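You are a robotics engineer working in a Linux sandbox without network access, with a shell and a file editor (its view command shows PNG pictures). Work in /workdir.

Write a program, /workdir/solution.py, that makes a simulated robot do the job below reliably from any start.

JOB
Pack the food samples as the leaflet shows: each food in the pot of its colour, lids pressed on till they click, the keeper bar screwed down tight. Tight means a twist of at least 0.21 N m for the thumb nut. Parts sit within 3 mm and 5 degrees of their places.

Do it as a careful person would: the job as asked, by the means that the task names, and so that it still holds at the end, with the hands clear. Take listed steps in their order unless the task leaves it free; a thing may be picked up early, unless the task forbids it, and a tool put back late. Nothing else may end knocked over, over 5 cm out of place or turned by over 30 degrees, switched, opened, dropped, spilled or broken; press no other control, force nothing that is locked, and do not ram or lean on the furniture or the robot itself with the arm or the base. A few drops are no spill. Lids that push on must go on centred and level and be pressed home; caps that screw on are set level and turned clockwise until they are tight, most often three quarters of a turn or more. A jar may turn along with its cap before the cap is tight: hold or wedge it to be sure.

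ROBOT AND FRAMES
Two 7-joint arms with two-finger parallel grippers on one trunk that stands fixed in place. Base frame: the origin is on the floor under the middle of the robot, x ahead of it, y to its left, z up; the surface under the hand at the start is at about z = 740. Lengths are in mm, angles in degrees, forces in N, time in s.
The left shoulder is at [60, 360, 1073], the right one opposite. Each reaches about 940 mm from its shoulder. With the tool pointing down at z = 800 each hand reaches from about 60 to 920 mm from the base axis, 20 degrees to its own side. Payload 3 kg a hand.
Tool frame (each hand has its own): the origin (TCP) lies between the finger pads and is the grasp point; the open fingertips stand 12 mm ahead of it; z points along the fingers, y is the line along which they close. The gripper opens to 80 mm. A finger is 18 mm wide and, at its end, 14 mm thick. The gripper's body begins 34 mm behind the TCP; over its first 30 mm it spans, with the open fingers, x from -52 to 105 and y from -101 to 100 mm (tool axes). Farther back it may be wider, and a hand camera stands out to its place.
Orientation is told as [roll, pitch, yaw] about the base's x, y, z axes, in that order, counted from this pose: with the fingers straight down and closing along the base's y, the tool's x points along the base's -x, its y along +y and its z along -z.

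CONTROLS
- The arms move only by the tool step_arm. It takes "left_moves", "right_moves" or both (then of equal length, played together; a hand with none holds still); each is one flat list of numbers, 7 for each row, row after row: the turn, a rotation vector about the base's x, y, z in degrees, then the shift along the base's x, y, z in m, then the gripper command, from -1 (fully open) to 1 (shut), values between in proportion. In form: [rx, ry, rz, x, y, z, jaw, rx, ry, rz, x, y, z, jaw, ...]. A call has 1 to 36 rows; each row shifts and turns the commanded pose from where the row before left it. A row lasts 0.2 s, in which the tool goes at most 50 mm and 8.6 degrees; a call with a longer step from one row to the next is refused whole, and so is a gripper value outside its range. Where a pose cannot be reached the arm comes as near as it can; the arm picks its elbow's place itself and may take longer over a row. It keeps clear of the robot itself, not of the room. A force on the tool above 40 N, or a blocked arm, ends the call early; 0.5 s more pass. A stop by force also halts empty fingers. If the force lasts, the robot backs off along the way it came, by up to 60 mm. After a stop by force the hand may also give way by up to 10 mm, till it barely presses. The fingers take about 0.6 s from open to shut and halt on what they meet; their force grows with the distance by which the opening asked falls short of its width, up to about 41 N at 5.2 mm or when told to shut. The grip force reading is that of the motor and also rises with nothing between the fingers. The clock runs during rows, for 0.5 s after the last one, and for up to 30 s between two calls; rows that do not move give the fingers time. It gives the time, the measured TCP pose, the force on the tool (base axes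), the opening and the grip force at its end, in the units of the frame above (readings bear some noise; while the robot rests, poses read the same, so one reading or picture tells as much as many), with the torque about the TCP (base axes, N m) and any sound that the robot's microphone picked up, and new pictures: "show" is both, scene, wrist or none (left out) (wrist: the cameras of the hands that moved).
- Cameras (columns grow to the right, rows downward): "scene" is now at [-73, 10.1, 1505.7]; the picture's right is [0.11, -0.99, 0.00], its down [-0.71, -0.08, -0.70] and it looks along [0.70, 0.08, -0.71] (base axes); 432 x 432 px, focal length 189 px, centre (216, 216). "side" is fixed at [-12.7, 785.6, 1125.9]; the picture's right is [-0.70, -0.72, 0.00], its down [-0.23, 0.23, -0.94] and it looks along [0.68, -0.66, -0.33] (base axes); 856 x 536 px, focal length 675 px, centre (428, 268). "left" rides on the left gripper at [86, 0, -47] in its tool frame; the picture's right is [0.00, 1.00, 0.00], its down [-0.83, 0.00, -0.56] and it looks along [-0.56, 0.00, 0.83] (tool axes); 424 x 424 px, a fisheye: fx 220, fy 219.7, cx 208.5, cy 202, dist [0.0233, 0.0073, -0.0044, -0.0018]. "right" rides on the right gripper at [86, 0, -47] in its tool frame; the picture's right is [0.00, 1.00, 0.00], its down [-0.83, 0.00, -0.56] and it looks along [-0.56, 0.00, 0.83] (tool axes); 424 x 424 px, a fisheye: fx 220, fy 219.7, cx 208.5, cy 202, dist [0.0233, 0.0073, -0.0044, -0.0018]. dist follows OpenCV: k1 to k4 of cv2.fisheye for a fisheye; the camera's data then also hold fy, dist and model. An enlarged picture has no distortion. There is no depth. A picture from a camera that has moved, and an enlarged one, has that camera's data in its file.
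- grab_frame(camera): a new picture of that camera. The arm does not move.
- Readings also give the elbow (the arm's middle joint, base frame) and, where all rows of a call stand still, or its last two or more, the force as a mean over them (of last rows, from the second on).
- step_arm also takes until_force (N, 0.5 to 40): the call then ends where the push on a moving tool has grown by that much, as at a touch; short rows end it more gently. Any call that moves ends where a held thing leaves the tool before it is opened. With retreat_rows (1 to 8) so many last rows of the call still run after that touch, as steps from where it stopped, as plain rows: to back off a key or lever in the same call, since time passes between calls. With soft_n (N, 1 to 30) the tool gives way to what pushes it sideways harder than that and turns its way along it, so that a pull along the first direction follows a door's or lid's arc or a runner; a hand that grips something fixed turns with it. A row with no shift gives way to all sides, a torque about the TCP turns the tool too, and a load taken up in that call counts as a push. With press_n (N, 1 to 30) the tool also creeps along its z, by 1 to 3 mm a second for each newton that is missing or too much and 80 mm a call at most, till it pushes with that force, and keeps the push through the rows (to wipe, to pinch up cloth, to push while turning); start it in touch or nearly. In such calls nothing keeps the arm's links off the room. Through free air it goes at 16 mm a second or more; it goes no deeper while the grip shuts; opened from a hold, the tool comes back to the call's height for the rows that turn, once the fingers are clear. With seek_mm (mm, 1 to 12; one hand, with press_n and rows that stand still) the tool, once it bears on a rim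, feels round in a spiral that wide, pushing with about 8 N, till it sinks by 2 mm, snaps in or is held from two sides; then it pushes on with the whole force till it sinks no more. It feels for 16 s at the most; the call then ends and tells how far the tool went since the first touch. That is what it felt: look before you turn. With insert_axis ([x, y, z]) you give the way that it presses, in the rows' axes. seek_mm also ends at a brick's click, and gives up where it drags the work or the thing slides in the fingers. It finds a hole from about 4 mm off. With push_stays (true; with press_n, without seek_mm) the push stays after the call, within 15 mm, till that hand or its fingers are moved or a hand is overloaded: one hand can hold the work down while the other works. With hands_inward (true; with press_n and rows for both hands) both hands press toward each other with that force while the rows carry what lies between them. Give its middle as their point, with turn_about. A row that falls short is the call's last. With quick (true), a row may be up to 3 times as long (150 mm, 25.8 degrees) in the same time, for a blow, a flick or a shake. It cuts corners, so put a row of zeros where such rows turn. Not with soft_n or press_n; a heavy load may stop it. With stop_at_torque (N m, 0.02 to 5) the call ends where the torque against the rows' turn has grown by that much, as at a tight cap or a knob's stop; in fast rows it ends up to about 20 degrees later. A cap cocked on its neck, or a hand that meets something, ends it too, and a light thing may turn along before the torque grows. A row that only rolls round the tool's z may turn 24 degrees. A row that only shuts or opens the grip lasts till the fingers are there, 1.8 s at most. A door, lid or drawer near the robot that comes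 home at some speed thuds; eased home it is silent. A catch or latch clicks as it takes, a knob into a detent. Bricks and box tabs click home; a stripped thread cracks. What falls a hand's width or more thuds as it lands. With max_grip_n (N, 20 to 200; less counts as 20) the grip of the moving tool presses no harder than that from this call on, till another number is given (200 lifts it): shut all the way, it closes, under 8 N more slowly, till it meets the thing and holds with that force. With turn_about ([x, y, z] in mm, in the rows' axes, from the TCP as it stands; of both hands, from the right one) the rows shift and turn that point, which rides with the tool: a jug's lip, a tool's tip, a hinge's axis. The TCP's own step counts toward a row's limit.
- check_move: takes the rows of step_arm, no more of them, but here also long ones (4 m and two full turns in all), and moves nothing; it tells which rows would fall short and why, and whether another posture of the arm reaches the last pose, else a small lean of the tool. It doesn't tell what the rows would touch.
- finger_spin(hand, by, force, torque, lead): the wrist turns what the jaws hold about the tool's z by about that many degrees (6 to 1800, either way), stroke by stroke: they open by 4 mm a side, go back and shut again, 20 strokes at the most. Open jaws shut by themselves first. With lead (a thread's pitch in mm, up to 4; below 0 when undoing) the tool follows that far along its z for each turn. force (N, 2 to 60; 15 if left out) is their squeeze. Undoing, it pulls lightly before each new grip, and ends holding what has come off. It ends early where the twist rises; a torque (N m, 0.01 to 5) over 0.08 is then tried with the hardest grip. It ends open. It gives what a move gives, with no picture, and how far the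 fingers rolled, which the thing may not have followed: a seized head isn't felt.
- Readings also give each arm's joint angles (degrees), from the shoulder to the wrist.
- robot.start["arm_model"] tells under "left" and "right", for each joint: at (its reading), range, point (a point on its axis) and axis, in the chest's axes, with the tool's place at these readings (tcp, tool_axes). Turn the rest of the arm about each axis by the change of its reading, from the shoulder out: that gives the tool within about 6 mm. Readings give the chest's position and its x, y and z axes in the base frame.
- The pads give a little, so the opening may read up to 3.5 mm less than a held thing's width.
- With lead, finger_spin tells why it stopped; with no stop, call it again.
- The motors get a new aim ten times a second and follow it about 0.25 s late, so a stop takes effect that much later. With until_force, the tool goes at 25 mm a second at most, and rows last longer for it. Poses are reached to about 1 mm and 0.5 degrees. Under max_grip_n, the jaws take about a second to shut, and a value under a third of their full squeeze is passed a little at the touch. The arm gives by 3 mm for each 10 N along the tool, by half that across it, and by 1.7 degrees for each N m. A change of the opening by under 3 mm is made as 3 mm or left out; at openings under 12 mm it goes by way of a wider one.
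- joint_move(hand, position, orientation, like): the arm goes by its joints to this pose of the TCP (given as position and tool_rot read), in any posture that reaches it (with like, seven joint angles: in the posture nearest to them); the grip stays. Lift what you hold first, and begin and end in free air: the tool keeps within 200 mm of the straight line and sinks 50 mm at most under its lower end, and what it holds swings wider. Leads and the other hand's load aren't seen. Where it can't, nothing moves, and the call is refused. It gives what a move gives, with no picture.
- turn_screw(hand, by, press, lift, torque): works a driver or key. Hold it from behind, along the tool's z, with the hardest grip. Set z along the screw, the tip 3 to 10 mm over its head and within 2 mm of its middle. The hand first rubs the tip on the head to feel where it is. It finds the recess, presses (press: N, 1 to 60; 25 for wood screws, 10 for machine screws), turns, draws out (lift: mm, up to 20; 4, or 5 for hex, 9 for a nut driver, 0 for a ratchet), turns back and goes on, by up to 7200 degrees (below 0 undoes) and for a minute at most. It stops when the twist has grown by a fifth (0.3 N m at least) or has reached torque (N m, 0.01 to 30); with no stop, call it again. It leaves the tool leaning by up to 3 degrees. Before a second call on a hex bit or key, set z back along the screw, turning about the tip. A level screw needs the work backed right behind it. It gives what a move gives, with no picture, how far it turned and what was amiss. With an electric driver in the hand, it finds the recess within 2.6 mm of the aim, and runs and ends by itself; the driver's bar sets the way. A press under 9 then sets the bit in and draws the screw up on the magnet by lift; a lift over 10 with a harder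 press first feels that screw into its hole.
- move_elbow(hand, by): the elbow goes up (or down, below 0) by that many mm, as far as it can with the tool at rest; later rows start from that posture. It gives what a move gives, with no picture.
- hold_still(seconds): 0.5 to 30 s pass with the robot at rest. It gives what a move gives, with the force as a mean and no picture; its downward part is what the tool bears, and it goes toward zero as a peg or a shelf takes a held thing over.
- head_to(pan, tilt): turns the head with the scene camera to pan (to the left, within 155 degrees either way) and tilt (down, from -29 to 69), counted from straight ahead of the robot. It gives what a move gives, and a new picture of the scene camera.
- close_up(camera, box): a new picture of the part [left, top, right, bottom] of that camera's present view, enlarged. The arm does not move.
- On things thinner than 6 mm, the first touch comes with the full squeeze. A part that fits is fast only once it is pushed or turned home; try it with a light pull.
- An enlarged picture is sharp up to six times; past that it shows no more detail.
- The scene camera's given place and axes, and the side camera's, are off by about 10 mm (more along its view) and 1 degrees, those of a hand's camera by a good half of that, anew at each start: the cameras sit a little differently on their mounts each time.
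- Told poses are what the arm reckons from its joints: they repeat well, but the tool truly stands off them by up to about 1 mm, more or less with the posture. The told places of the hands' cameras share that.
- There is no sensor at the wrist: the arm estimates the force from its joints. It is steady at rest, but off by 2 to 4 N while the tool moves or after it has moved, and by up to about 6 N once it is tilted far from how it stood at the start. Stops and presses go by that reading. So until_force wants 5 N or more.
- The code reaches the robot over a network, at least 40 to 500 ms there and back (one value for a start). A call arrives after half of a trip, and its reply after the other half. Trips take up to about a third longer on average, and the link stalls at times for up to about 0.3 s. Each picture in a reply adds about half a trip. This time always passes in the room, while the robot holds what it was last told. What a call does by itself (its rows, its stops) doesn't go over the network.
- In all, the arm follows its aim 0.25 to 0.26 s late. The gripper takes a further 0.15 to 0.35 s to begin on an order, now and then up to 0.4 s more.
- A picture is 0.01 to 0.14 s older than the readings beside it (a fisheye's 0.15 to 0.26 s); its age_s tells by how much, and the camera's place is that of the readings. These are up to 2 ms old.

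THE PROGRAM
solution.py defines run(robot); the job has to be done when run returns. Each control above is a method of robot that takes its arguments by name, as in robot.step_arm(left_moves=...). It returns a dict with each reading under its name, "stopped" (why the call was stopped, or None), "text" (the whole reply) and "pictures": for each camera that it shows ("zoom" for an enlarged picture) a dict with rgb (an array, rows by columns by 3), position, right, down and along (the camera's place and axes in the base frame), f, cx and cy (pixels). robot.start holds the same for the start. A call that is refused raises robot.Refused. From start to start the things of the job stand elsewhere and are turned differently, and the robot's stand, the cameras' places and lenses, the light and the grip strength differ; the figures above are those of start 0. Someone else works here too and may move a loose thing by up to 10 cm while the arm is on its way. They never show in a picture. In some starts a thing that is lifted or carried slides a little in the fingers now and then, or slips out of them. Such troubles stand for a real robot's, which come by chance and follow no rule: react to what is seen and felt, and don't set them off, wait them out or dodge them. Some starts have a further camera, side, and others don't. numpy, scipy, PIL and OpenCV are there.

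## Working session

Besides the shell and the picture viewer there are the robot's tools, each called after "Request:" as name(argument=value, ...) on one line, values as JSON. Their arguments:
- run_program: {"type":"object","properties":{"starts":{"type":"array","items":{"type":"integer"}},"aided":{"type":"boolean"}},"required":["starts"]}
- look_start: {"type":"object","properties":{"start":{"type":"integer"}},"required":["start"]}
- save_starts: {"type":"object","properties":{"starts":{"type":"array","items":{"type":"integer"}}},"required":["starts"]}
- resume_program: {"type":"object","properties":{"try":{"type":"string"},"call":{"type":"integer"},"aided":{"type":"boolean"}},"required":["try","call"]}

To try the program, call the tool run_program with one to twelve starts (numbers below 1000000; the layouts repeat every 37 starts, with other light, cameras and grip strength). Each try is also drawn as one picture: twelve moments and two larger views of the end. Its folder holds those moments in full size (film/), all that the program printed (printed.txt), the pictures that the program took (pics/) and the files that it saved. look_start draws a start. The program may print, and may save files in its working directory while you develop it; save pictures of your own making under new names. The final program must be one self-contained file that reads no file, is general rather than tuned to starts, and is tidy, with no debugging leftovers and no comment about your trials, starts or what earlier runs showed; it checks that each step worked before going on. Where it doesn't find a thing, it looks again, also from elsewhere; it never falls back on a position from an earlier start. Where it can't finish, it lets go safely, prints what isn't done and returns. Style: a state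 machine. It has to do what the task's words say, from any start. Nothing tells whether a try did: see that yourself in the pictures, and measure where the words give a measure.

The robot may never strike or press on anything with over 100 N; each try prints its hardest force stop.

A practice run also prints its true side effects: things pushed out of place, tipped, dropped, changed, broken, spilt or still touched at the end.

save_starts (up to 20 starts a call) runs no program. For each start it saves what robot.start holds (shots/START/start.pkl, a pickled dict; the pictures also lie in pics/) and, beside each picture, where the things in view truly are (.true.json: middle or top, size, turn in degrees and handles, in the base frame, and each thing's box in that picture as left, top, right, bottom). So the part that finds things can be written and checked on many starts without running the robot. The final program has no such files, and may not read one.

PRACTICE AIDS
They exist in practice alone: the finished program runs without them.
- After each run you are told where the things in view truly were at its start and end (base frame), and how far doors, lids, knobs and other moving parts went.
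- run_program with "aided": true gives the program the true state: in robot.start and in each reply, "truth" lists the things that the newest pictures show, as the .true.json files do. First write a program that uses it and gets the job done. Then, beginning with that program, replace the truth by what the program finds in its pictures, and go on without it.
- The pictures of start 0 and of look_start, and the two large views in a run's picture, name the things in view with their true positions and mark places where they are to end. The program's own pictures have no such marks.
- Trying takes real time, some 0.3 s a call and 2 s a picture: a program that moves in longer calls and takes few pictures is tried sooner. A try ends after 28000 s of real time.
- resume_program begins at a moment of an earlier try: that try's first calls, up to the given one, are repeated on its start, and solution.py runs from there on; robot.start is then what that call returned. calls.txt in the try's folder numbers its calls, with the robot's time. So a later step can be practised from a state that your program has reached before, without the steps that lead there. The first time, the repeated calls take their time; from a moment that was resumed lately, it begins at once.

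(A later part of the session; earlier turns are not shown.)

Request:
run_program(starts=[194,195,196,197,198,199,200,201,202,203,204,205])

```text
start 194: the program ran to its end; ended at 1260 s after 619 calls; force stops 0; side effects: none; picture: runs/071_start194/film.png
truly, at the start (base frame, mm): sample carrier middle [580.0, 0.0, 782.0], turned -90.0 degrees; white sample pot middle [618.0, 422.0, 762.0], turned 139.0 degrees; rice ball middle [417.0, -372.0, 756.0], turned -63.0 degrees; brown sample pot middle [409.0, -57.0, 762.0], turned 21.0 degrees; chicken bite middle [469.0, -285.0, 755.0], turned -49.0 degrees; orange sample pot middle [651.0, 208.0, 762.0], turned -150.0 degrees; carrot round middle [384.0, -231.0, 755.0], turned -77.0 degrees; yellow sample pot middle [648.0, 313.0, 762.0], turned -18.0 degrees; small corn round middle [400.0, -301.0, 754.0], turned -70.0 degrees; green sample pot middle [510.0, 557.0, 762.0], turned 49.0 degrees; chayote cube middle [452.0, -215.0, 755.0], turned -56.0 degrees; red sample pot middle [568.0, 344.0, 762.0], turned -89.0 degrees; watermelon cube middle [485.0, -356.0, 755.0], turned -42.0 degrees; keeper bar middle [635.0, -258.0, 757.0], turned -67.0 degrees; pot lid middle [326.0, 395.0, 747.0], turned -135.0 degrees; pot lid middle [381.0, 52.0, 747.0], turned -144.0 degrees
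truly, at the end (base frame, mm): sample carrier middle [580.0, 1.0, 782.0], turned -90.0 degrees; white sample pot middle [626.0, 82.0, 769.0], turned 168.0 degrees; rice ball middle [622.0, 79.0, 763.0], turned -41.0 degrees; brown sample pot middle [626.0, -1.0, 769.0], turned 31.0 degrees; chicken bite middle [627.0, 1.0, 762.0], turned -93.0 degrees; orange sample pot middle [624.0, -83.0, 769.0], turned -148.0 degrees; carrot round middle [622.0, -82.0, 762.0], turned -72.0 degrees; yellow sample pot middle [535.0, 83.0, 770.0], turned -18.0 degrees; small corn round middle [535.0, 81.0, 762.0], turned -65.0 degrees; green sample pot middle [533.0, 2.0, 770.0], turned -112.0 degrees; chayote cube middle [531.0, -3.0, 762.0], turned 0.0 degrees; red sample pot middle [534.0, -81.0, 770.0], turned -91.0 degrees; watermelon cube middle [532.0, -81.0, 763.0], turned -92.0 degrees; keeper bar middle [580.0, 0.0, 801.0], turned -91.0 degrees; pot lid middle [533.0, 2.0, 790.0], turned -137.0 degrees; pot lid middle [624.0, -83.0, 789.0], turned -142.0 degrees
the thumb nut is tight at 0.32 N m

start 195: the program ran to its end; ended at 1234 s after 643 calls; force stops 0; side effects: none; picture: runs/071_start195/film.png
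truly, at the start (base frame, mm): sample carrier middle [617.0, 171.0, 782.0], turned 86.0 degrees; white sample pot middle [789.0, 451.0, 762.0], turned 165.0 degrees; rice ball middle [525.0, -187.0, 756.0], turned -65.0 degrees; brown sample pot middle [583.0, 375.0, 762.0], turned -45.0 degrees; chicken bite middle [580.0, -102.0, 755.0], turned -51.0 degrees; orange sample pot middle [667.0, 658.0, 762.0], turned 176.0 degrees; carrot round middle [497.0, -45.0, 755.0], turned -79.0 degrees; yellow sample pot middle [708.0, 388.0, 762.0], turned -62.0 degrees; small corn round middle [511.0, -116.0, 754.0], turned -72.0 degrees; green sample pot middle [666.0, 555.0, 762.0], turned -24.0 degrees; chayote cube middle [566.0, -32.0, 755.0], turned -58.0 degrees; red sample pot middle [457.0, 160.0, 762.0], turned 90.0 degrees; watermelon cube middle [593.0, -173.0, 755.0], turned -44.0 degrees; keeper bar middle [756.0, -113.0, 757.0], turned -89.0 degrees; pot lid middle [551.0, 641.0, 747.0], turned 91.0 degrees; pot lid middle [440.0, 237.0, 747.0], turned 11.0 degrees
truly, at the end (base frame, mm): sample carrier middle [617.0, 172.0, 782.0], turned 86.0 degrees; white sample pot middle [565.0, 94.0, 769.0], turned -168.0 degrees; rice ball middle [564.0, 90.0, 763.0], turned -28.0 degrees; brown sample pot middle [570.0, 177.0, 769.0], turned -61.0 degrees; chicken bite middle [570.0, 176.0, 762.0], turned -96.0 degrees; orange sample pot middle [578.0, 258.0, 770.0], turned 176.0 degrees; carrot round middle [581.0, 253.0, 762.0], turned -74.0 degrees; yellow sample pot middle [656.0, 87.0, 769.0], turned -66.0 degrees; small corn round middle [655.0, 86.0, 761.0], turned -67.0 degrees; green sample pot middle [663.0, 169.0, 769.0], turned -52.0 degrees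; chayote cube middle [661.0, 168.0, 762.0], turned -94.0 degrees; red sample pot middle [668.0, 250.0, 769.0], turned 85.0 degrees; watermelon cube middle [668.0, 249.0, 762.0], turned -8.0 degrees; keeper bar middle [617.0, 172.0, 801.0], turned -95.0 degrees; pot lid middle [655.0, 87.0, 789.0], turned 42.0 degrees; pot lid middle [578.0, 258.0, 790.0], turned 2.0 degrees
carry: the left hand has lost what it held
the thumb nut is tight at 0.37 N m

start 196: the program ran to its end; ended at 1173 s after 609 calls; force stops 0; side effects: none; picture: runs/071_start196/film.png
truly, at the start (base frame, mm): sample carrier middle [607.0, 144.0, 782.0], turned -86.0 degrees; white sample pot middle [647.0, 515.0, 762.0], turned 39.0 degrees; rice ball middle [465.0, -251.0, 756.0], turned -74.0 degrees; brown sample pot middle [691.0, 364.0, 762.0], turned 35.0 degrees; chicken bite middle [533.0, -176.0, 755.0], turned -60.0 degrees; orange sample pot middle [512.0, 450.0, 762.0], turned -132.0 degrees; carrot round middle [460.0, -107.0, 755.0], turned -88.0 degrees; yellow sample pot middle [556.0, 335.0, 762.0], turned 149.0 degrees; small corn round middle [463.0, -179.0, 754.0], turned -81.0 degrees; green sample pot middle [792.0, 497.0, 762.0], turned -100.0 degrees; chayote cube middle [530.0, -104.0, 755.0], turned -67.0 degrees; red sample pot middle [594.0, 433.0, 762.0], turned -98.0 degrees; watermelon cube middle [535.0, -248.0, 755.0], turned -53.0 degrees; keeper bar middle [772.0, -156.0, 757.0], turned -106.0 degrees; pot lid middle [488.0, 667.0, 747.0], turned 82.0 degrees; pot lid middle [446.0, 235.0, 747.0], turned -149.0 degrees
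truly, at the end (base frame, mm): sample carrier middle [608.0, 144.0, 782.0], turned -86.0 degrees; white sample pot middle [648.0, 229.0, 769.0], turned 60.0 degrees; rice ball middle [645.0, 228.0, 763.0], turned -77.0 degrees; brown sample pot middle [654.0, 148.0, 770.0], turned 35.0 degrees; chicken bite middle [657.0, 144.0, 763.0], turned -84.0 degrees; orange sample pot middle [660.0, 66.0, 770.0], turned -143.0 degrees; carrot round middle [661.0, 66.0, 763.0], turned -84.0 degrees; yellow sample pot middle [557.0, 223.0, 769.0], turned 154.0 degrees; small corn round middle [557.0, 223.0, 761.0], turned -75.0 degrees; green sample pot middle [563.0, 142.0, 769.0], turned 119.0 degrees; chayote cube middle [560.0, 141.0, 762.0], turned 4.0 degrees; red sample pot middle [569.0, 59.0, 770.0], turned -109.0 degrees; watermelon cube middle [564.0, 58.0, 763.0], turned -86.0 degrees; keeper bar middle [608.0, 144.0, 801.0], turned -86.0 degrees; pot lid middle [557.0, 223.0, 789.0], turned 72.0 degrees; pot lid middle [654.0, 148.0, 790.0], turned -150.0 degrees
the thumb nut is tight at 0.51 N m

start 197: the program ran to its end; ended at 1576 s after 730 calls; force stops 0; side effects: none; picture: runs/071_start197/film.png
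truly, at the start (base frame, mm): sample carrier middle [682.0, 58.0, 782.0], turned -89.0 degrees; white sample pot middle [815.0, 307.0, 762.0], turned 96.0 degrees; rice ball middle [518.0, -289.0, 756.0], turned -80.0 degrees; brown sample pot middle [729.0, 260.0, 762.0], turned 162.0 degrees; chicken bite middle [593.0, -222.0, 755.0], turned -66.0 degrees; orange sample pot middle [937.0, 364.0, 762.0], turned -88.0 degrees; carrot round middle [528.0, -146.0, 755.0], turned -94.0 degrees; yellow sample pot middle [830.0, 165.0, 762.0], turned 70.0 degrees; small corn round middle [523.0, -217.0, 754.0], turned -87.0 degrees; green sample pot middle [623.0, 431.0, 762.0], turned -53.0 degrees; chayote cube middle [598.0, -151.0, 755.0], turned -73.0 degrees; red sample pot middle [728.0, 361.0, 762.0], turned 92.0 degrees; watermelon cube middle [588.0, -294.0, 755.0], turned -59.0 degrees; keeper bar middle [748.0, -221.0, 757.0], turned -74.0 degrees; pot lid middle [519.0, 317.0, 747.0], turned 34.0 degrees; pot lid middle [772.0, 479.0, 747.0], turned -140.0 degrees
truly, at the end (base frame, mm): sample carrier middle [683.0, 57.0, 782.0], turned -89.0 degrees; white sample pot middle [726.0, 140.0, 769.0], turned 128.0 degrees; rice ball middle [720.0, 142.0, 763.0], turned -98.0 degrees; brown sample pot middle [729.0, 59.0, 769.0], turned 157.0 degrees; chicken bite middle [724.0, 58.0, 762.0], turned -97.0 degrees; orange sample pot middle [731.0, -24.0, 769.0], turned -45.0 degrees; carrot round middle [731.0, -24.0, 762.0], turned -89.0 degrees; yellow sample pot middle [636.0, 137.0, 770.0], turned 62.0 degrees; small corn round middle [634.0, 136.0, 762.0], turned -81.0 degrees; green sample pot middle [636.0, 57.0, 770.0], turned -57.0 degrees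; chayote cube middle [636.0, 56.0, 762.0], turned -85.0 degrees; red sample pot middle [639.0, -26.0, 770.0], turned 98.0 degrees; watermelon cube middle [634.0, -26.0, 763.0], turned -88.0 degrees; keeper bar middle [683.0, 57.0, 801.0], turned -89.0 degrees; pot lid middle [726.0, 140.0, 789.0], turned 66.0 degrees; pot lid middle [637.0, 57.0, 790.0], turned -164.0 degrees
carry: the left hand has lost what it held
grasp: the right hand has lost what it held
the thumb nut is tight at 0.42 N m

start 198: the program ran to its end; ended at 1207 s after 605 calls; force stops 1, the hardest at 40 N; side effects: none; picture: runs/071_start198/film.png
truly, at the start (base frame, mm): sample carrier middle [566.0, 67.0, 782.0], turned -90.0 degrees; white sample pot middle [658.0, 527.0, 762.0], turned -127.0 degrees; rice ball middle [368.0, -297.0, 756.0], turned -75.0 degrees; brown sample pot middle [566.0, 540.0, 762.0], turned -88.0 degrees; chicken bite middle [436.0, -223.0, 755.0], turned -61.0 degrees; orange sample pot middle [727.0, 410.0, 762.0], turned -126.0 degrees; carrot round middle [365.0, -153.0, 755.0], turned -89.0 degrees; yellow sample pot middle [633.0, 298.0, 762.0], turned -176.0 degrees; small corn round middle [366.0, -225.0, 754.0], turned -82.0 degrees; green sample pot middle [455.0, 552.0, 762.0], turned 103.0 degrees; chayote cube middle [434.0, -151.0, 755.0], turned -68.0 degrees; red sample pot middle [639.0, 409.0, 762.0], turned 172.0 degrees; watermelon cube middle [438.0, -295.0, 755.0], turned -54.0 degrees; keeper bar middle [622.0, -234.0, 757.0], turned -87.0 degrees; pot lid middle [396.0, 118.0, 747.0], turned -41.0 degrees; pot lid middle [383.0, 362.0, 747.0], turned -98.0 degrees
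truly, at the end (base frame, mm): sample carrier middle [566.0, 66.0, 782.0], turned -90.0 degrees; white sample pot middle [610.0, 149.0, 769.0], turned -111.0 degrees; rice ball middle [606.0, 152.0, 763.0], turned -95.0 degrees; brown sample pot middle [612.0, 66.0, 770.0], turned -92.0 degrees; chicken bite middle [611.0, 64.0, 763.0], turned -87.0 degrees; orange sample pot middle [611.0, -15.0, 770.0], turned -125.0 degrees; carrot round middle [612.0, -15.0, 762.0], turned -89.0 degrees; yellow sample pot middle [520.0, 148.0, 769.0], turned -173.0 degrees; small corn round middle [519.0, 147.0, 761.0], turned -79.0 degrees; green sample pot middle [519.0, 66.0, 769.0], turned -56.0 degrees; chayote cube middle [519.0, 61.0, 762.0], turned -6.0 degrees; red sample pot middle [520.0, -15.0, 769.0], turned 170.0 degrees; watermelon cube middle [522.0, -14.0, 762.0], turned -93.0 degrees; keeper bar middle [565.0, 67.0, 801.0], turned -90.0 degrees; pot lid middle [611.0, -15.0, 790.0], turned -36.0 degrees; pot lid middle [519.0, 66.0, 790.0], turned -96.0 degrees
the thumb nut is tight at 0.39 N m

start 199: the program ran to its end; ended at 1492 s after 707 calls; force stops 1, the hardest at 40 N; side effects: none; picture: runs/071_start199/film.png
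truly, at the start (base frame, mm): sample carrier middle [610.0, 128.0, 782.0], turned -104.0 degrees; white sample pot middle [703.0, 374.0, 762.0], turned 29.0 degrees; rice ball middle [458.0, -274.0, 756.0], turned -69.0 degrees; brown sample pot middle [697.0, 513.0, 762.0], turned 130.0 degrees; chicken bite middle [519.0, -193.0, 755.0], turned -55.0 degrees; orange sample pot middle [791.0, 580.0, 762.0], turned 174.0 degrees; carrot round middle [441.0, -130.0, 755.0], turned -83.0 degrees; yellow sample pot middle [617.0, 335.0, 762.0], turned 4.0 degrees; small corn round middle [450.0, -202.0, 754.0], turned -76.0 degrees; green sample pot middle [608.0, 445.0, 762.0], turned -176.0 degrees; chayote cube middle [510.0, -122.0, 755.0], turned -62.0 degrees; red sample pot middle [525.0, 438.0, 762.0], turned 174.0 degrees; watermelon cube middle [528.0, -265.0, 755.0], turned -48.0 degrees; keeper bar middle [711.0, -152.0, 757.0], turned -89.0 degrees; pot lid middle [437.0, 629.0, 747.0], turned -23.0 degrees; pot lid middle [428.0, 366.0, 747.0], turned -105.0 degrees
truly, at the end (base frame, mm): sample carrier middle [612.0, 127.0, 782.0], turned -105.0 degrees; white sample pot middle [677.0, 195.0, 769.0], turned 45.0 degrees; rice ball middle [674.0, 197.0, 763.0], turned -58.0 degrees; brown sample pot middle [656.0, 115.0, 769.0], turned 126.0 degrees; chicken bite middle [659.0, 114.0, 762.0], turned -109.0 degrees; orange sample pot middle [635.0, 36.0, 770.0], turned 165.0 degrees; carrot round middle [635.0, 36.0, 762.0], turned -93.0 degrees; yellow sample pot middle [589.0, 217.0, 770.0], turned -10.0 degrees; small corn round middle [589.0, 219.0, 762.0], turned -81.0 degrees; green sample pot middle [567.0, 139.0, 770.0], turned 175.0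 degrees; chayote cube middle [567.0, 138.0, 762.0], turned -14.0 degrees; red sample pot middle [548.0, 59.0, 770.0], turned 144.0 degrees; watermelon cube middle [548.0, 60.0, 763.0], turned -15.0 degrees; keeper bar middle [612.0, 127.0, 801.0], turned -106.0 degrees; pot lid middle [589.0, 217.0, 790.0], turned -59.0 degrees; pot lid middle [548.0, 59.0, 790.0], turned -105.0 degrees
grasp: the yellow pot is not where it was
grasp: the jaws do not hold the rice
grasp: the rice is not where it was
carry: the left hand has lost what it held
the thumb nut is tight at 0.36 N m

start 200: the program ran to its end; ended at 1258 s after 622 calls; force stops 0; side effects: none; picture: runs/071_start200/film.png
truly, at the start (base frame, mm): sample carrier middle [600.0, 112.0, 782.0], turned -82.0 degrees; white sample pot middle [766.0, 500.0, 762.0], turned -70.0 degrees; rice ball middle [473.0, -269.0, 756.0], turned -78.0 degrees; brown sample pot middle [589.0, 320.0, 762.0], turned -96.0 degrees; chicken bite middle [546.0, -200.0, 755.0], turned -64.0 degrees; orange sample pot middle [776.0, 380.0, 762.0], turned 51.0 degrees; carrot round middle [479.0, -125.0, 755.0], turned -92.0 degrees; yellow sample pot middle [689.0, 376.0, 762.0], turned 120.0 degrees; small corn round middle [476.0, -197.0, 754.0], turned -85.0 degrees; green sample pot middle [568.0, 530.0, 762.0], turned 79.0 degrees; chayote cube middle [549.0, -128.0, 755.0], turned -71.0 degrees; red sample pot middle [396.0, 425.0, 762.0], turned -52.0 degrees; watermelon cube middle [543.0, -272.0, 755.0], turned -57.0 degrees; keeper bar middle [657.0, -193.0, 757.0], turned -88.0 degrees; pot lid middle [423.0, 545.0, 747.0], turned 24.0 degrees; pot lid middle [411.0, 153.0, 747.0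], turned -71.0 degrees
truly, at the end (base frame, mm): sample carrier middle [599.0, 112.0, 782.0], turned -82.0 degrees; white sample pot middle [634.0, 198.0, 769.0], turned -47.0 degrees; rice ball middle [637.0, 197.0, 763.0], turned -91.0 degrees; brown sample pot middle [644.0, 117.0, 770.0], turned -95.0 degrees; chicken bite middle [643.0, 120.0, 762.0], turned -88.0 degrees; orange sample pot middle [654.0, 36.0, 769.0], turned 42.0 degrees; carrot round middle [654.0, 36.0, 762.0], turned -96.0 degrees; yellow sample pot middle [544.0, 187.0, 770.0], turned 112.0 degrees; small corn round middle [543.0, 183.0, 762.0], turned -85.0 degrees; green sample pot middle [554.0, 106.0, 770.0], turned -90.0 degrees; chayote cube middle [553.0, 105.0, 762.0], turned 7.0 degrees; red sample pot middle [564.0, 24.0, 770.0], turned -59.0 degrees; watermelon cube middle [564.0, 25.0, 763.0], turned -83.0 degrees; keeper bar middle [599.0, 112.0, 801.0], turned -83.0 degrees; pot lid middle [554.0, 106.0, 790.0], turned -18.0 degrees; pot lid middle [654.0, 36.0, 789.0], turned -74.0 degrees
the thumb nut is tight at 0.50 N m

start 201: the program ran to its end; ended at 1237 s after 602 calls; force stops 0; side effects: none; picture: runs/071_start201/film.png
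truly, at the start (base frame, mm): sample carrier middle [596.0, 48.0, 782.0], turned -105.0 degrees; white sample pot middle [746.0, 303.0, 762.0], turned -140.0 degrees; rice ball middle [429.0, -325.0, 756.0], turned -84.0 degrees; brown sample pot middle [642.0, 254.0, 762.0], turned 62.0 degrees; chicken bite middle [508.0, -263.0, 755.0], turned -70.0 degrees; orange sample pot middle [604.0, 515.0, 762.0], turned -95.0 degrees; carrot round middle [449.0, -182.0, 755.0], turned -98.0 degrees; yellow sample pot middle [823.0, 427.0, 762.0], turned 144.0 degrees; small corn round middle [439.0, -253.0, 754.0], turned -91.0 degrees; green sample pot middle [733.0, 454.0, 762.0], turned -12.0 degrees; chayote cube middle [518.0, -191.0, 755.0], turned -77.0 degrees; red sample pot middle [639.0, 392.0, 762.0], turned 179.0 degrees; watermelon cube middle [499.0, -334.0, 755.0], turned -63.0 degrees; keeper bar middle [661.0, -231.0, 757.0], turned -95.0 degrees; pot lid middle [382.0, 435.0, 747.0], turned -32.0 degrees; pot lid middle [478.0, 497.0, 747.0], turned -2.0 degrees
truly, at the end (base frame, mm): sample carrier middle [596.0, 47.0, 782.0], turned -105.0 degrees; white sample pot middle [662.0, 115.0, 770.0], turned -125.0 degrees; rice ball middle [657.0, 114.0, 764.0], turned -84.0 degrees; brown sample pot middle [641.0, 35.0, 770.0], turned 57.0 degrees; chicken bite middle [642.0, 37.0, 763.0], turned -106.0 degrees; orange sample pot middle [618.0, -44.0, 770.0], turned -95.0 degrees; carrot round middle [618.0, -43.0, 762.0], turned -103.0 degrees; yellow sample pot middle [574.0, 137.0, 769.0], turned 129.0 degrees; small corn round middle [574.0, 137.0, 761.0], turned -81.0 degrees; green sample pot middle [551.0, 60.0, 769.0], turned -22.0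 degrees; chayote cube middle [549.0, 61.0, 762.0], turned -16.0 degrees; red sample pot middle [530.0, -21.0, 769.0], turned 164.0 degrees; watermelon cube middle [532.0, -22.0, 762.0], turned -16.0 degrees; keeper bar middle [595.0, 47.0, 801.0], turned -106.0 degrees; pot lid middle [551.0, 60.0, 790.0], turned -46.0 degrees; pot lid middle [574.0, 137.0, 789.0], turned -47.0 degrees
the thumb nut is tight at 0.44 N m

start 202: the program ran to its end; ended at 1248 s after 619 calls; force stops 0; side effects: none; picture: runs/071_start202/film.png
truly, at the start (base frame, mm): sample carrier middle [614.0, 136.0, 782.0], turned -92.0 degrees; white sample pot middle [723.0, 457.0, 762.0], turned -24.0 degrees; rice ball middle [456.0, -250.0, 756.0], turned -75.0 degrees; brown sample pot middle [428.0, 120.0, 762.0], turned 31.0 degrees; chicken bite middle [524.0, -176.0, 755.0], turned -61.0 degrees; orange sample pot middle [503.0, 552.0, 762.0], turned 125.0 degrees; carrot round middle [452.0, -106.0, 755.0], turned -89.0 degrees; yellow sample pot middle [693.0, 334.0, 762.0], turned -90.0 degrees; small corn round middle [454.0, -178.0, 754.0], turned -82.0 degrees; green sample pot middle [662.0, 584.0, 762.0], turned 71.0 degrees; chayote cube middle [522.0, -104.0, 755.0], turned -68.0 degrees; red sample pot middle [613.0, 458.0, 762.0], turned 163.0 degrees; watermelon cube middle [526.0, -248.0, 755.0], turned -54.0 degrees; keeper bar middle [666.0, -199.0, 757.0], turned -82.0 degrees; pot lid middle [401.0, 593.0, 747.0], turned 51.0 degrees; pot lid middle [428.0, 405.0, 747.0], turned 45.0 degrees
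truly, at the end (base frame, mm): sample carrier middle [613.0, 137.0, 782.0], turned -93.0 degrees; white sample pot middle [663.0, 216.0, 769.0], turned 4.0 degrees; rice ball middle [658.0, 218.0, 763.0], turned -85.0 degrees; brown sample pot middle [659.0, 134.0, 769.0], turned 40.0 degrees; chicken bite middle [656.0, 134.0, 762.0], turned -91.0 degrees; orange sample pot middle [655.0, 52.0, 769.0], turned 119.0 degrees; carrot round middle [656.0, 53.0, 762.0], turned -90.0 degrees; yellow sample pot middle [572.0, 221.0, 770.0], turned -96.0 degrees; small corn round middle [573.0, 222.0, 762.0], turned -77.0 degrees; green sample pot middle [568.0, 140.0, 770.0], turned 46.0 degrees; chayote cube middle [565.0, 141.0, 762.0], turned -93.0 degrees; red sample pot middle [565.0, 56.0, 769.0], turned 145.0 degrees; watermelon cube middle [563.0, 56.0, 762.0], turned -93.0 degrees; keeper bar middle [614.0, 137.0, 801.0], turned -93.0 degrees; pot lid middle [572.0, 221.0, 790.0], turned 45.0 degrees; pot lid middle [568.0, 140.0, 790.0], turned 20.0 degrees
the thumb nut is tight at 0.40 N m

start 203: the program ran to its end; ended at 1247 s after 636 calls; force stops 0; side effects: none; picture: runs/071_start203/film.png
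truly, at the start (base frame, mm): sample carrier middle [554.0, 183.0, 782.0], turned -82.0 degrees; white sample pot middle [652.0, 392.0, 762.0], turned -116.0 degrees; rice ball middle [428.0, -182.0, 756.0], turned -80.0 degrees; brown sample pot middle [368.0, 456.0, 762.0], turned -179.0 degrees; chicken bite middle [504.0, -115.0, 755.0], turned -66.0 degrees; orange sample pot middle [576.0, 673.0, 762.0], turned -15.0 degrees; carrot round middle [439.0, -38.0, 755.0], turned -94.0 degrees; yellow sample pot middle [577.0, 446.0, 762.0], turned 180.0 degrees; small corn round middle [434.0, -110.0, 754.0], turned -87.0 degrees; green sample pot middle [510.0, 372.0, 762.0], turned -113.0 degrees; chayote cube middle [509.0, -44.0, 755.0], turned -73.0 degrees; red sample pot middle [626.0, 548.0, 762.0], turned -143.0 degrees; watermelon cube middle [498.0, -187.0, 755.0], turned -59.0 degrees; keeper bar middle [638.0, -122.0, 757.0], turned -77.0 degrees; pot lid middle [396.0, 674.0, 747.0], turned -25.0 degrees; pot lid middle [359.0, 262.0, 747.0], turned -175.0 degrees
truly, at the end (base frame, mm): sample carrier middle [554.0, 183.0, 782.0], turned -82.0 degrees; white sample pot middle [589.0, 271.0, 770.0], turned -110.0 degrees; rice ball middle [584.0, 272.0, 764.0], turned -84.0 degrees; brown sample pot middle [600.0, 190.0, 769.0], turned -166.0 degrees; chicken bite middle [600.0, 190.0, 762.0], turned -84.0 degrees; orange sample pot middle [610.0, 108.0, 769.0], turned -20.0 degrees; carrot round middle [613.0, 106.0, 762.0], turned -80.0 degrees; yellow sample pot middle [497.0, 259.0, 770.0], turned -171.0 degrees; small corn round middle [498.0, 258.0, 762.0], turned -78.0 degrees; green sample pot middle [508.0, 178.0, 770.0], turned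 96.0 degrees; chayote cube middle [508.0, 178.0, 762.0], turned -81.0 degrees; red sample pot middle [520.0, 96.0, 769.0], turned -152.0 degrees; watermelon cube middle [520.0, 97.0, 762.0], turned -83.0 degrees; keeper bar middle [554.0, 184.0, 801.0], turned -83.0 degrees; pot lid middle [497.0, 259.0, 790.0], turned -33.0 degrees; pot lid middle [600.0, 190.0, 790.0], turned -178.0 degrees
the thumb nut is tight at 0.43 N m

start 204: the program ran to its end; ended at 1272 s after 644 calls; force stops 0; side effects: none; picture: runs/071_start204/film.png
truly, at the start (base frame, mm): sample carrier middle [662.0, 136.0, 782.0], turned -89.0 degrees; white sample pot middle [680.0, 642.0, 762.0], turned 141.0 degrees; rice ball middle [499.0, -233.0, 756.0], turned -80.0 degrees; brown sample pot middle [808.0, 400.0, 762.0], turned 57.0 degrees; chicken bite middle [574.0, -165.0, 755.0], turned -66.0 degrees; orange sample pot middle [621.0, 532.0, 762.0], turned -41.0 degrees; carrot round middle [509.0, -89.0, 755.0], turned -94.0 degrees; yellow sample pot middle [727.0, 464.0, 762.0], turned -19.0 degrees; small corn round middle [504.0, -161.0, 754.0], turned -87.0 degrees; green sample pot middle [527.0, 632.0, 762.0], turned -63.0 degrees; chayote cube middle [579.0, -93.0, 755.0], turned -73.0 degrees; red sample pot middle [636.0, 434.0, 762.0], turned -78.0 degrees; watermelon cube middle [569.0, -237.0, 755.0], turned -59.0 degrees; keeper bar middle [721.0, -142.0, 757.0], turned -86.0 degrees; pot lid middle [484.0, 325.0, 747.0], turned 13.0 degrees; pot lid middle [702.0, 321.0, 747.0], turned 110.0 degrees
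truly, at the end (base frame, mm): sample carrier middle [661.0, 135.0, 782.0], turned -89.0 degrees; white sample pot middle [706.0, 218.0, 770.0], turned 139.0 degrees; rice ball middle [702.0, 220.0, 764.0], turned -93.0 degrees; brown sample pot middle [707.0, 136.0, 770.0], turned 93.0 degrees; chicken bite middle [706.0, 136.0, 763.0], turned -91.0 degrees; orange sample pot middle [707.0, 55.0, 770.0], turned -47.0 degrees; carrot round middle [706.0, 55.0, 762.0], turned -78.0 degrees; yellow sample pot middle [615.0, 217.0, 769.0], turned -33.0 degrees; small corn round middle [613.0, 217.0, 761.0], turned -91.0 degrees; green sample pot middle [615.0, 135.0, 769.0], turned -82.0 degrees; chayote cube middle [615.0, 134.0, 762.0], turned -89.0 degrees; red sample pot middle [616.0, 53.0, 769.0], turned -92.0 degrees; watermelon cube middle [615.0, 54.0, 762.0], turned -89.0 degrees; keeper bar middle [661.0, 135.0, 801.0], turned -90.0 degrees; pot lid middle [616.0, 53.0, 789.0], turned 14.0 degrees; pot lid middle [707.0, 136.0, 790.0], turned 151.0 degrees
seat: the brown pot does not come to rest in its place
seat: the brown pot does not come to rest in its place
the thumb nut is tight at 0.49 N m

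start 205: the program ran to its end; ended at 1288 s after 641 calls; force stops 0; side effects: none; picture: runs/071_start205/film.png
truly, at the start (base frame, mm): sample carrier middle [637.0, 175.0, 782.0], turned -99.0 degrees; white sample pot middle [601.0, 461.0, 762.0], turned -78.0 degrees; rice ball middle [429.0, -192.0, 756.0], turned -80.0 degrees; brown sample pot middle [644.0, 585.0, 762.0], turned 67.0 degrees; chicken bite middle [504.0, -125.0, 755.0], turned -66.0 degrees; orange sample pot middle [840.0, 444.0, 762.0], turned -127.0 degrees; carrot round middle [439.0, -48.0, 755.0], turned -94.0 degrees; yellow sample pot middle [868.0, 604.0, 762.0], turned 44.0 degrees; small corn round middle [434.0, -120.0, 754.0], turned -87.0 degrees; green sample pot middle [437.0, 686.0, 762.0], turned -90.0 degrees; chayote cube middle [509.0, -53.0, 755.0], turned -73.0 degrees; red sample pot middle [437.0, 469.0, 762.0], turned 173.0 degrees; watermelon cube middle [499.0, -197.0, 755.0], turned -59.0 degrees; keeper bar middle [611.0, -97.0, 757.0], turned -94.0 degrees; pot lid middle [452.0, 211.0, 747.0], turned 73.0 degrees; pot lid middle [694.0, 382.0, 747.0], turned -73.0 degrees
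truly, at the end (base frame, mm): sample carrier middle [637.0, 174.0, 782.0], turned -99.0 degrees; white sample pot middle [695.0, 247.0, 769.0], turned -71.0 degrees; rice ball middle [689.0, 249.0, 763.0], turned -89.0 degrees; brown sample pot middle [683.0, 167.0, 769.0], turned 70.0 degrees; chicken bite middle [685.0, 170.0, 762.0], turned -103.0 degrees; orange sample pot middle [669.0, 87.0, 770.0], turned -121.0 degrees; carrot round middle [669.0, 88.0, 762.0], turned -88.0 degrees; yellow sample pot middle [606.0, 263.0, 770.0], turned -10.0 degrees; small corn round middle [605.0, 262.0, 762.0], turned -81.0 degrees; green sample pot middle [592.0, 181.0, 770.0], turned -114.0 degrees; chayote cube middle [587.0, 182.0, 762.0], turned -99.0 degrees; red sample pot middle [579.0, 102.0, 770.0], turned 173.0 degrees; watermelon cube middle [576.0, 104.0, 763.0], turned -5.0 degrees; keeper bar middle [637.0, 174.0, 801.0], turned -100.0 degrees; pot lid middle [669.0, 87.0, 790.0], turned 58.0 degrees; pot lid middle [683.0, 167.0, 790.0], turned -70.0 degrees
grasp: the orange pot is not where it was
the thumb nut is tight at 0.42 N m
```

```bash
cd /workdir && cmp solution.py final_v2.py; ls runs/071_start198 runs/071_start198/film; head -c 600 runs/071_start198/calls.txt; for s in 198 199; do echo == $s; grep -n -i "40 N\|above\|overload\|force stop\|backed\|blocked" runs/071_start$s/calls.txt | cut -c1-400; done
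```

```text
runs/071_start198:
calls.txt
film
film.png
pics
printed.txt
solution.py

runs/071_start198/film:
00_0s.png
01_35s.png
02_92s.png
03_134s.png
04_191s.png
05_264s.png
06_407s.png
07_556s.png
08_688s.png
09_803s.png
10_1038s.png
11_1207s.png
1 1.0 s step_arm
2 2.1 s step_arm
3 3.9 s step_arm
4 5.0 s step_arm
5 7.4 s step_arm
6 8.5 s step_arm
7 11.4 s step_arm
8 13.5 s step_arm
9 14.5 s step_arm
10 16.9 s step_arm
11 18.0 s step_arm
12 20.9 s step_arm
13 22.0 s step_arm
14 24.6 s step_arm
15 25.6 s step_arm
16 27.6 s step_arm
17 35.2 s step_arm
18 36.3 s step_arm
19 39.4 s step_arm
20 40.4 s step_arm
21 45.0 s step_arm
22 46.0 s step_arm
23 49.1 s step_arm
24 50.2 s step_arm
25 52.8 s step_arm
26 53.9 s step_arm
27 59.5 s step_arm
28 63.4 s step_arm
29 64.5 s step_arm
30 67.5 s step_arm
31 68.6 s step_arm
32 73.2 s step_arm
33 74.3== 198
== 199
```

View /workdir/runs/071_start199/film.png

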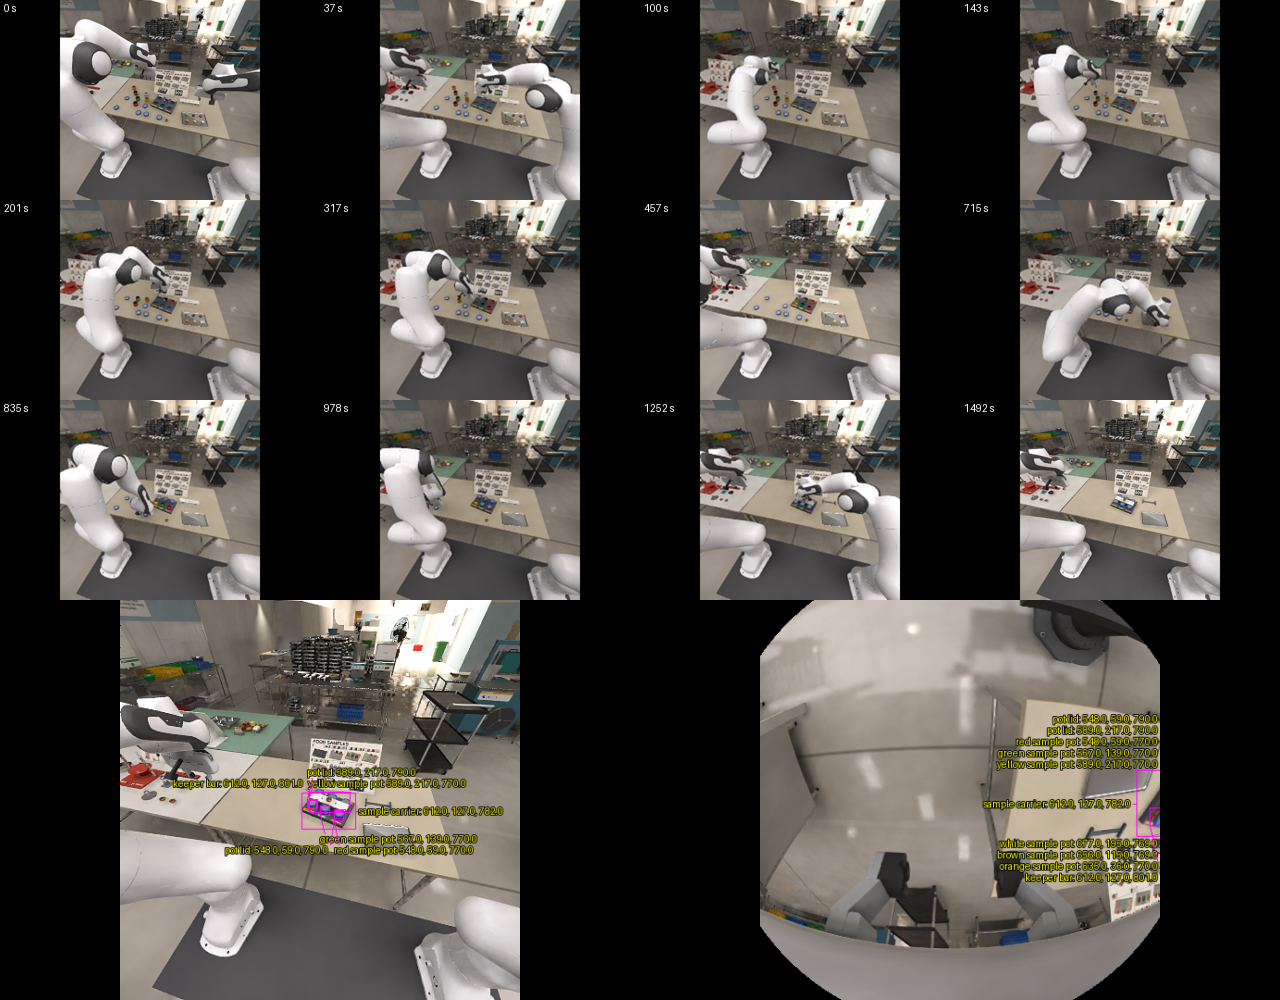

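```bash
cd /workdir && cat > ends.py <<'E'
import sys,glob,os,cv2,numpy as np
ims=[]
for d in sorted(glob.glob(f'runs/{sys.argv[1]}_*')):
    f=sorted(glob.glob(d+'/pics/*.png'),key=lambda x:int(os.path.basename(x).split('_')[0]))[-1]
    im=cv2.resize(cv2.imread(f)[50:270,80:340],(390,330),interpolation=cv2.INTER_CUBIC); cv2.putText(im,d[-3:],(4,18),0,0.6,(0,0,255),2); ims.append(im)
while len(ims)%4: ims.append(ims[0]*0)
cv2.imwrite('v.png',np.vstack([np.hstack(ims[i:i+4]) for i in range(0,len(ims),4)]))
E
python3 ends.py 071; cat src/b_arm.py
```

```text
# ---------------------------------------------------------------- arms

FINGERS_DOWN = np.diag([-1.0, 1.0, -1.0])
FINGERTIP = 12.5        # ahead of the TCP
CAMERA = (86, 0, -47)   # in the tool frame
STRETCH = 709.0         # farthest the wrist's middle is sent from the shoulder
TOUCH = 8.0             # force at which a feeling move ends
GENTLE = 2.8            # squeeze that holds a food
SOFT_GRIPS = (0.865, 0.79, 0.7)     # openings for a food, as shares of its width
UPPER_ARM, FOREARM = 326.6, 392.8
USUAL_POSTURE = [0.0, 10.0, 0.0, 110.0, 0.0, 60.0, 0.0]
SURVEY_HEIGHT = TABLE + 320
BODY_BOXES = [((-21, -101, -100), (21, 101, -34)), ((-32, -101, -100), (32, 101, -56)),
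              ((-53, -40, -100), (0, 40, -43)), ((0, -18, -110), (70, 18, -60)),
              ((68, -20, -110), (107, 20, -44)), ((-55, -55, -270), (55, 55, -100))]


def finger_boxes(gap):
    """Boxes (low corner, high corner) round both fingers, in the tool frame."""
    boxes = []
    for half, inner, outer, back, front in ((9, 0, 14, -9, FINGERTIP), (10, 2, 21, -20, -9),
                                            (11, 4, 28, -36, -20)):
        boxes.append(((-half, gap / 2 + inner, back), (half, gap / 2 + outer, front)))
        boxes.append(((-half, -gap / 2 - outer, back), (half, -gap / 2 - inner, front)))
    return boxes


@dataclass(frozen=True, eq=False)
class Pose:
    """A pose of the tool.  Lean tips the fingers toward the camera's side, cant along the line of the jaws."""
    p: np.ndarray
    yaw: float = 0.0
    lean: float = 0.0
    cant: float = 0.0

    @property
    def angles(self):
        return np.array([self.yaw, self.lean, self.cant])

    @cached_property
    def frame(self):
        return Frame(self.p, turn(self.yaw - 90, self.cant) @ turn(90, self.lean) @ FINGERS_DOWN)

    def raised(self, by):
        return replace(self, p=self.p + by * UP)

    def at_height(self, z):
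        return self.raised(z - self.p[2])

    def backed(self, by):
        return replace(self, p=self.frame.out([0, 0, -by]))

    def steps_to(self, goal, stride, swing=8.0):
        shift, turns = goal.p - self.p, goal.angles - self.angles
        angle = np.hypot(turns[0], turns[1]) + abs(turns[2])
        count = int(np.ceil(max(np.linalg.norm(shift) / stride, angle / swing, 1)))
        return [Pose(self.p + s * shift, *(self.angles + s * turns)) for s in np.arange(1, count + 1) / count]


class Arm:
    """One arm: its reach, its moves and its camera."""

    def __init__(self, robot, side):
        self.robot, self.side, self.reply = robot, side, robot.start
        model = robot.start["arm_model"][side]
        self.shoulder = (np.array(robot.start["chest position"])
                         + np.array(model["point"][0]) @ np.array(robot.start["chest axes"]))
        self.sense = -np.sign(np.dot(model["axis"][6], model["tool_axes"][2]))     # of the last joint
        self.roll_range = np.sort(self.sense * np.array(model["range"][6])) + [14, -14]
        self.rest = Pose(np.array([380.0, np.copysign(620.0, self.shoulder[1]), SURVEY_HEIGHT]))
        self.lens = Lens()
        self.opening = min(self.gap, 80.0)
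        self.sounds = ""

    def reading(self, name):
        return self.reply[f"{self.side}_{name}"]

    @property
    def gap(self):
        return self.reading("finger_gap")

    @property
    def squeeze(self):
        return self.reading("grasp_force")

    @property
    def twist(self):
        """Torque on the tool about the upright; only its changes are to be trusted."""
        return self.reading("torque")[2]

    @property
    def tool(self):
        """The measured tool frame."""
        axes = Rotation.from_euler("xyz", self.reading("tool_rot"), degrees=True).as_matrix()
        return Frame(np.array(self.reading("position"), float), axes @ FINGERS_DOWN)

    @property
    def pose(self):
        tool = self.tool
        yaw = self.sense * self.reading("joint angles")[6] + self.bearing(tool.p)
        lean, cant = np.degrees([np.arctan2(tool.axes[2, 0], -tool.axes[2, 2]), np.arcsin(tool.axes[2, 1])])
        return Pose(tool.p, yaw + wrap(tool.yaw - yaw), lean, cant if abs(cant) > 3 else 0.0)

    def bearing(self, point):
        return float(np.degrees(np.arctan2(point[1] - self.shoulder[1], point[0] - self.shoulder[0])))

    def roll(self, pose):
        """Turn of the last joint at this pose, counted like the yaw."""
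        x, y, _ = pose.frame.into(self.shoulder)
        rough = pose.yaw - self.bearing(pose.p)
        return rough + wrap(np.degrees(np.arctan2(y, x)) - rough)

    def reaches(self, pose, spare=0.0):
        """Whether the pose keeps clear of the joints' ends, and of a straight wrist, which could flip."""
        x, y, z = pose.frame.into(self.shoulder)
        out, back = np.hypot(x, y) - 88, -z - 207       # the shoulder as seen from the wrist's middle
        span = np.hypot(out, back)
        elbow = np.arccos(min((span ** 2 + FOREARM ** 2 - UPPER_ARM ** 2) / (2 * FOREARM * span), 1.0))
        bend = np.degrees(np.arctan2(out, back) - elbow) - 12
        return (250 < span < STRETCH + 0.8 * spare and bend > min(abs(pose.lean), 15) - 10 - spare
                and self.roll_range[0] - spare < self.roll(pose) < self.roll_range[1] + spare)

    def drawn_in(self, pose, by):
        """The pose shifted level toward the shoulder."""
        return replace(pose, p=pose.p - by * turn(self.bearing(pose.p))[:, 0])

    def yaws(self, point, first, period):
        """The yaws first + k * period that the wrist may be able to take at this point."""
        low, high = self.roll_range + self.bearing(point) + [-30, 30]
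        return np.arange(low + (first - low) % period, high, period)

    def call(self, control, **options):
        self.reply = getattr(self.robot, control)(**options)
        self.sounds += " ".join(line for line in self.reply["text"].splitlines() if "heard" in line)
        return self.reply

    def send(self, rows, **options):
        """Send rows of turn and shift.  Returns why the arm stopped early, or None."""
        moves = [float(value) for row in rows for value in (*row[:3], *row[3:] / 1000, 1 - self.opening / 40)]
        reply = self.call("step_arm", **{f"{self.side}_moves": moves}, **options)
        if np.any(rows) and "left the tool" in (reply["stopped"] or ""):
            raise Trouble(f"the {self.side} hand has lost what it held")
        return reply["stopped"] or ("out of reach" if "out of reach" in reply["text"] else None)

    def play(self, poses, **options):
        """Pass through these poses, setting out from where the tool is measured to be."""
        for first in range(0, len(poses), 36):
            frames = [self.tool] + [pose.frame for pose in poses[first:first + 36]]
            stop = self.send([np.append(Rotation.from_matrix(b.axes @ a.axes.T).as_rotvec(degrees=True), b.p - a.p)
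                              for a, b in zip(frames, frames[1:])], **options)
            if stop:
                return stop
        return None

    def go(self, *goals, stride=42.0):
        """Through free air, by way of these poses."""
        poses = []
        for goal in goals:
            poses += (poses[-1] if poses else self.pose).steps_to(goal, stride) + [goal]
        stop = self.play(poses)
        if stop and (self.reply["stopped"] or np.linalg.norm(self.tool.p - goals[-1].p) > 3):
            raise Trouble(f"the {self.side} arm stopped: {stop}")

    def touched(self, stop):
        if stop and not self.reply["stopped"]:
            raise Trouble(f"the {self.side} arm stopped: {stop}")
        return bool(stop)

    def feel(self, goal, force=TOUCH, stride=5.0):
        """Slowly to the goal.  True if something is met on the way."""
        return self.touched(self.play(self.pose.steps_to(goal, stride), until_force=force))

    def settle(self, goal):
        """Feel to the goal and take out what the joints' friction leaves.  True if something is met."""
        for _ in range(3):
            if self.feel(goal):
                return True
            if apart(goal.p, self.tool.p) < 0.3:
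                break
        return False

    def sink(self, depth, stride, **options):
        """Straight down, or up, with no sideways correction.  True if that ends early."""
        count = int(np.ceil(max(abs(depth) / stride, 1)))
        return self.touched(self.send([np.array([0, 0, 0, 0, 0, -depth / count])] * count, **options))

    def jaws(self, opening, **options):
        self.opening = float(np.clip(opening, 0, 80))
        self.send(np.zeros((1, 6)), **options)

    def pinch(self, width):
        """Close on a soft thing in one go, to somewhat under its width; further only if that gives no hold."""
        for share in SOFT_GRIPS:
            self.jaws(share * width, max_grip_n=20)
            note("pinch", share * width, self.gap, self.squeeze)
            if self.squeeze > GENTLE:
                return
            self.jaws(width + 8)

    def untwist(self):
        """Take back a flip of the wrist or a sideways drift of the elbow, which bring joints to their ends."""
        joints = self.reading("joint angles")
        if abs(joints[4]) > 110 or joints[5] < -12:
            bearing = self.bearing(self.tool.p)
            x, y, _ = self.shoulder + 500 * turn(bearing)[:, 0]
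            self.call("joint_move", hand=self.side, position=[x, y, SURVEY_HEIGHT],
                      orientation=[0.0, 0.0, bearing], like=USUAL_POSTURE)
            note("unflip", np.array(joints), np.array(self.reading("joint angles")))
        elif abs(joints[2]) > 30:
            self.call("move_elbow", hand=self.side, by=200)

    def look(self):
        self.send(np.zeros((2, 6)), show="wrist")
        return View(self.reply["pictures"][self.side], self.lens, self.tool, self.gap)
```

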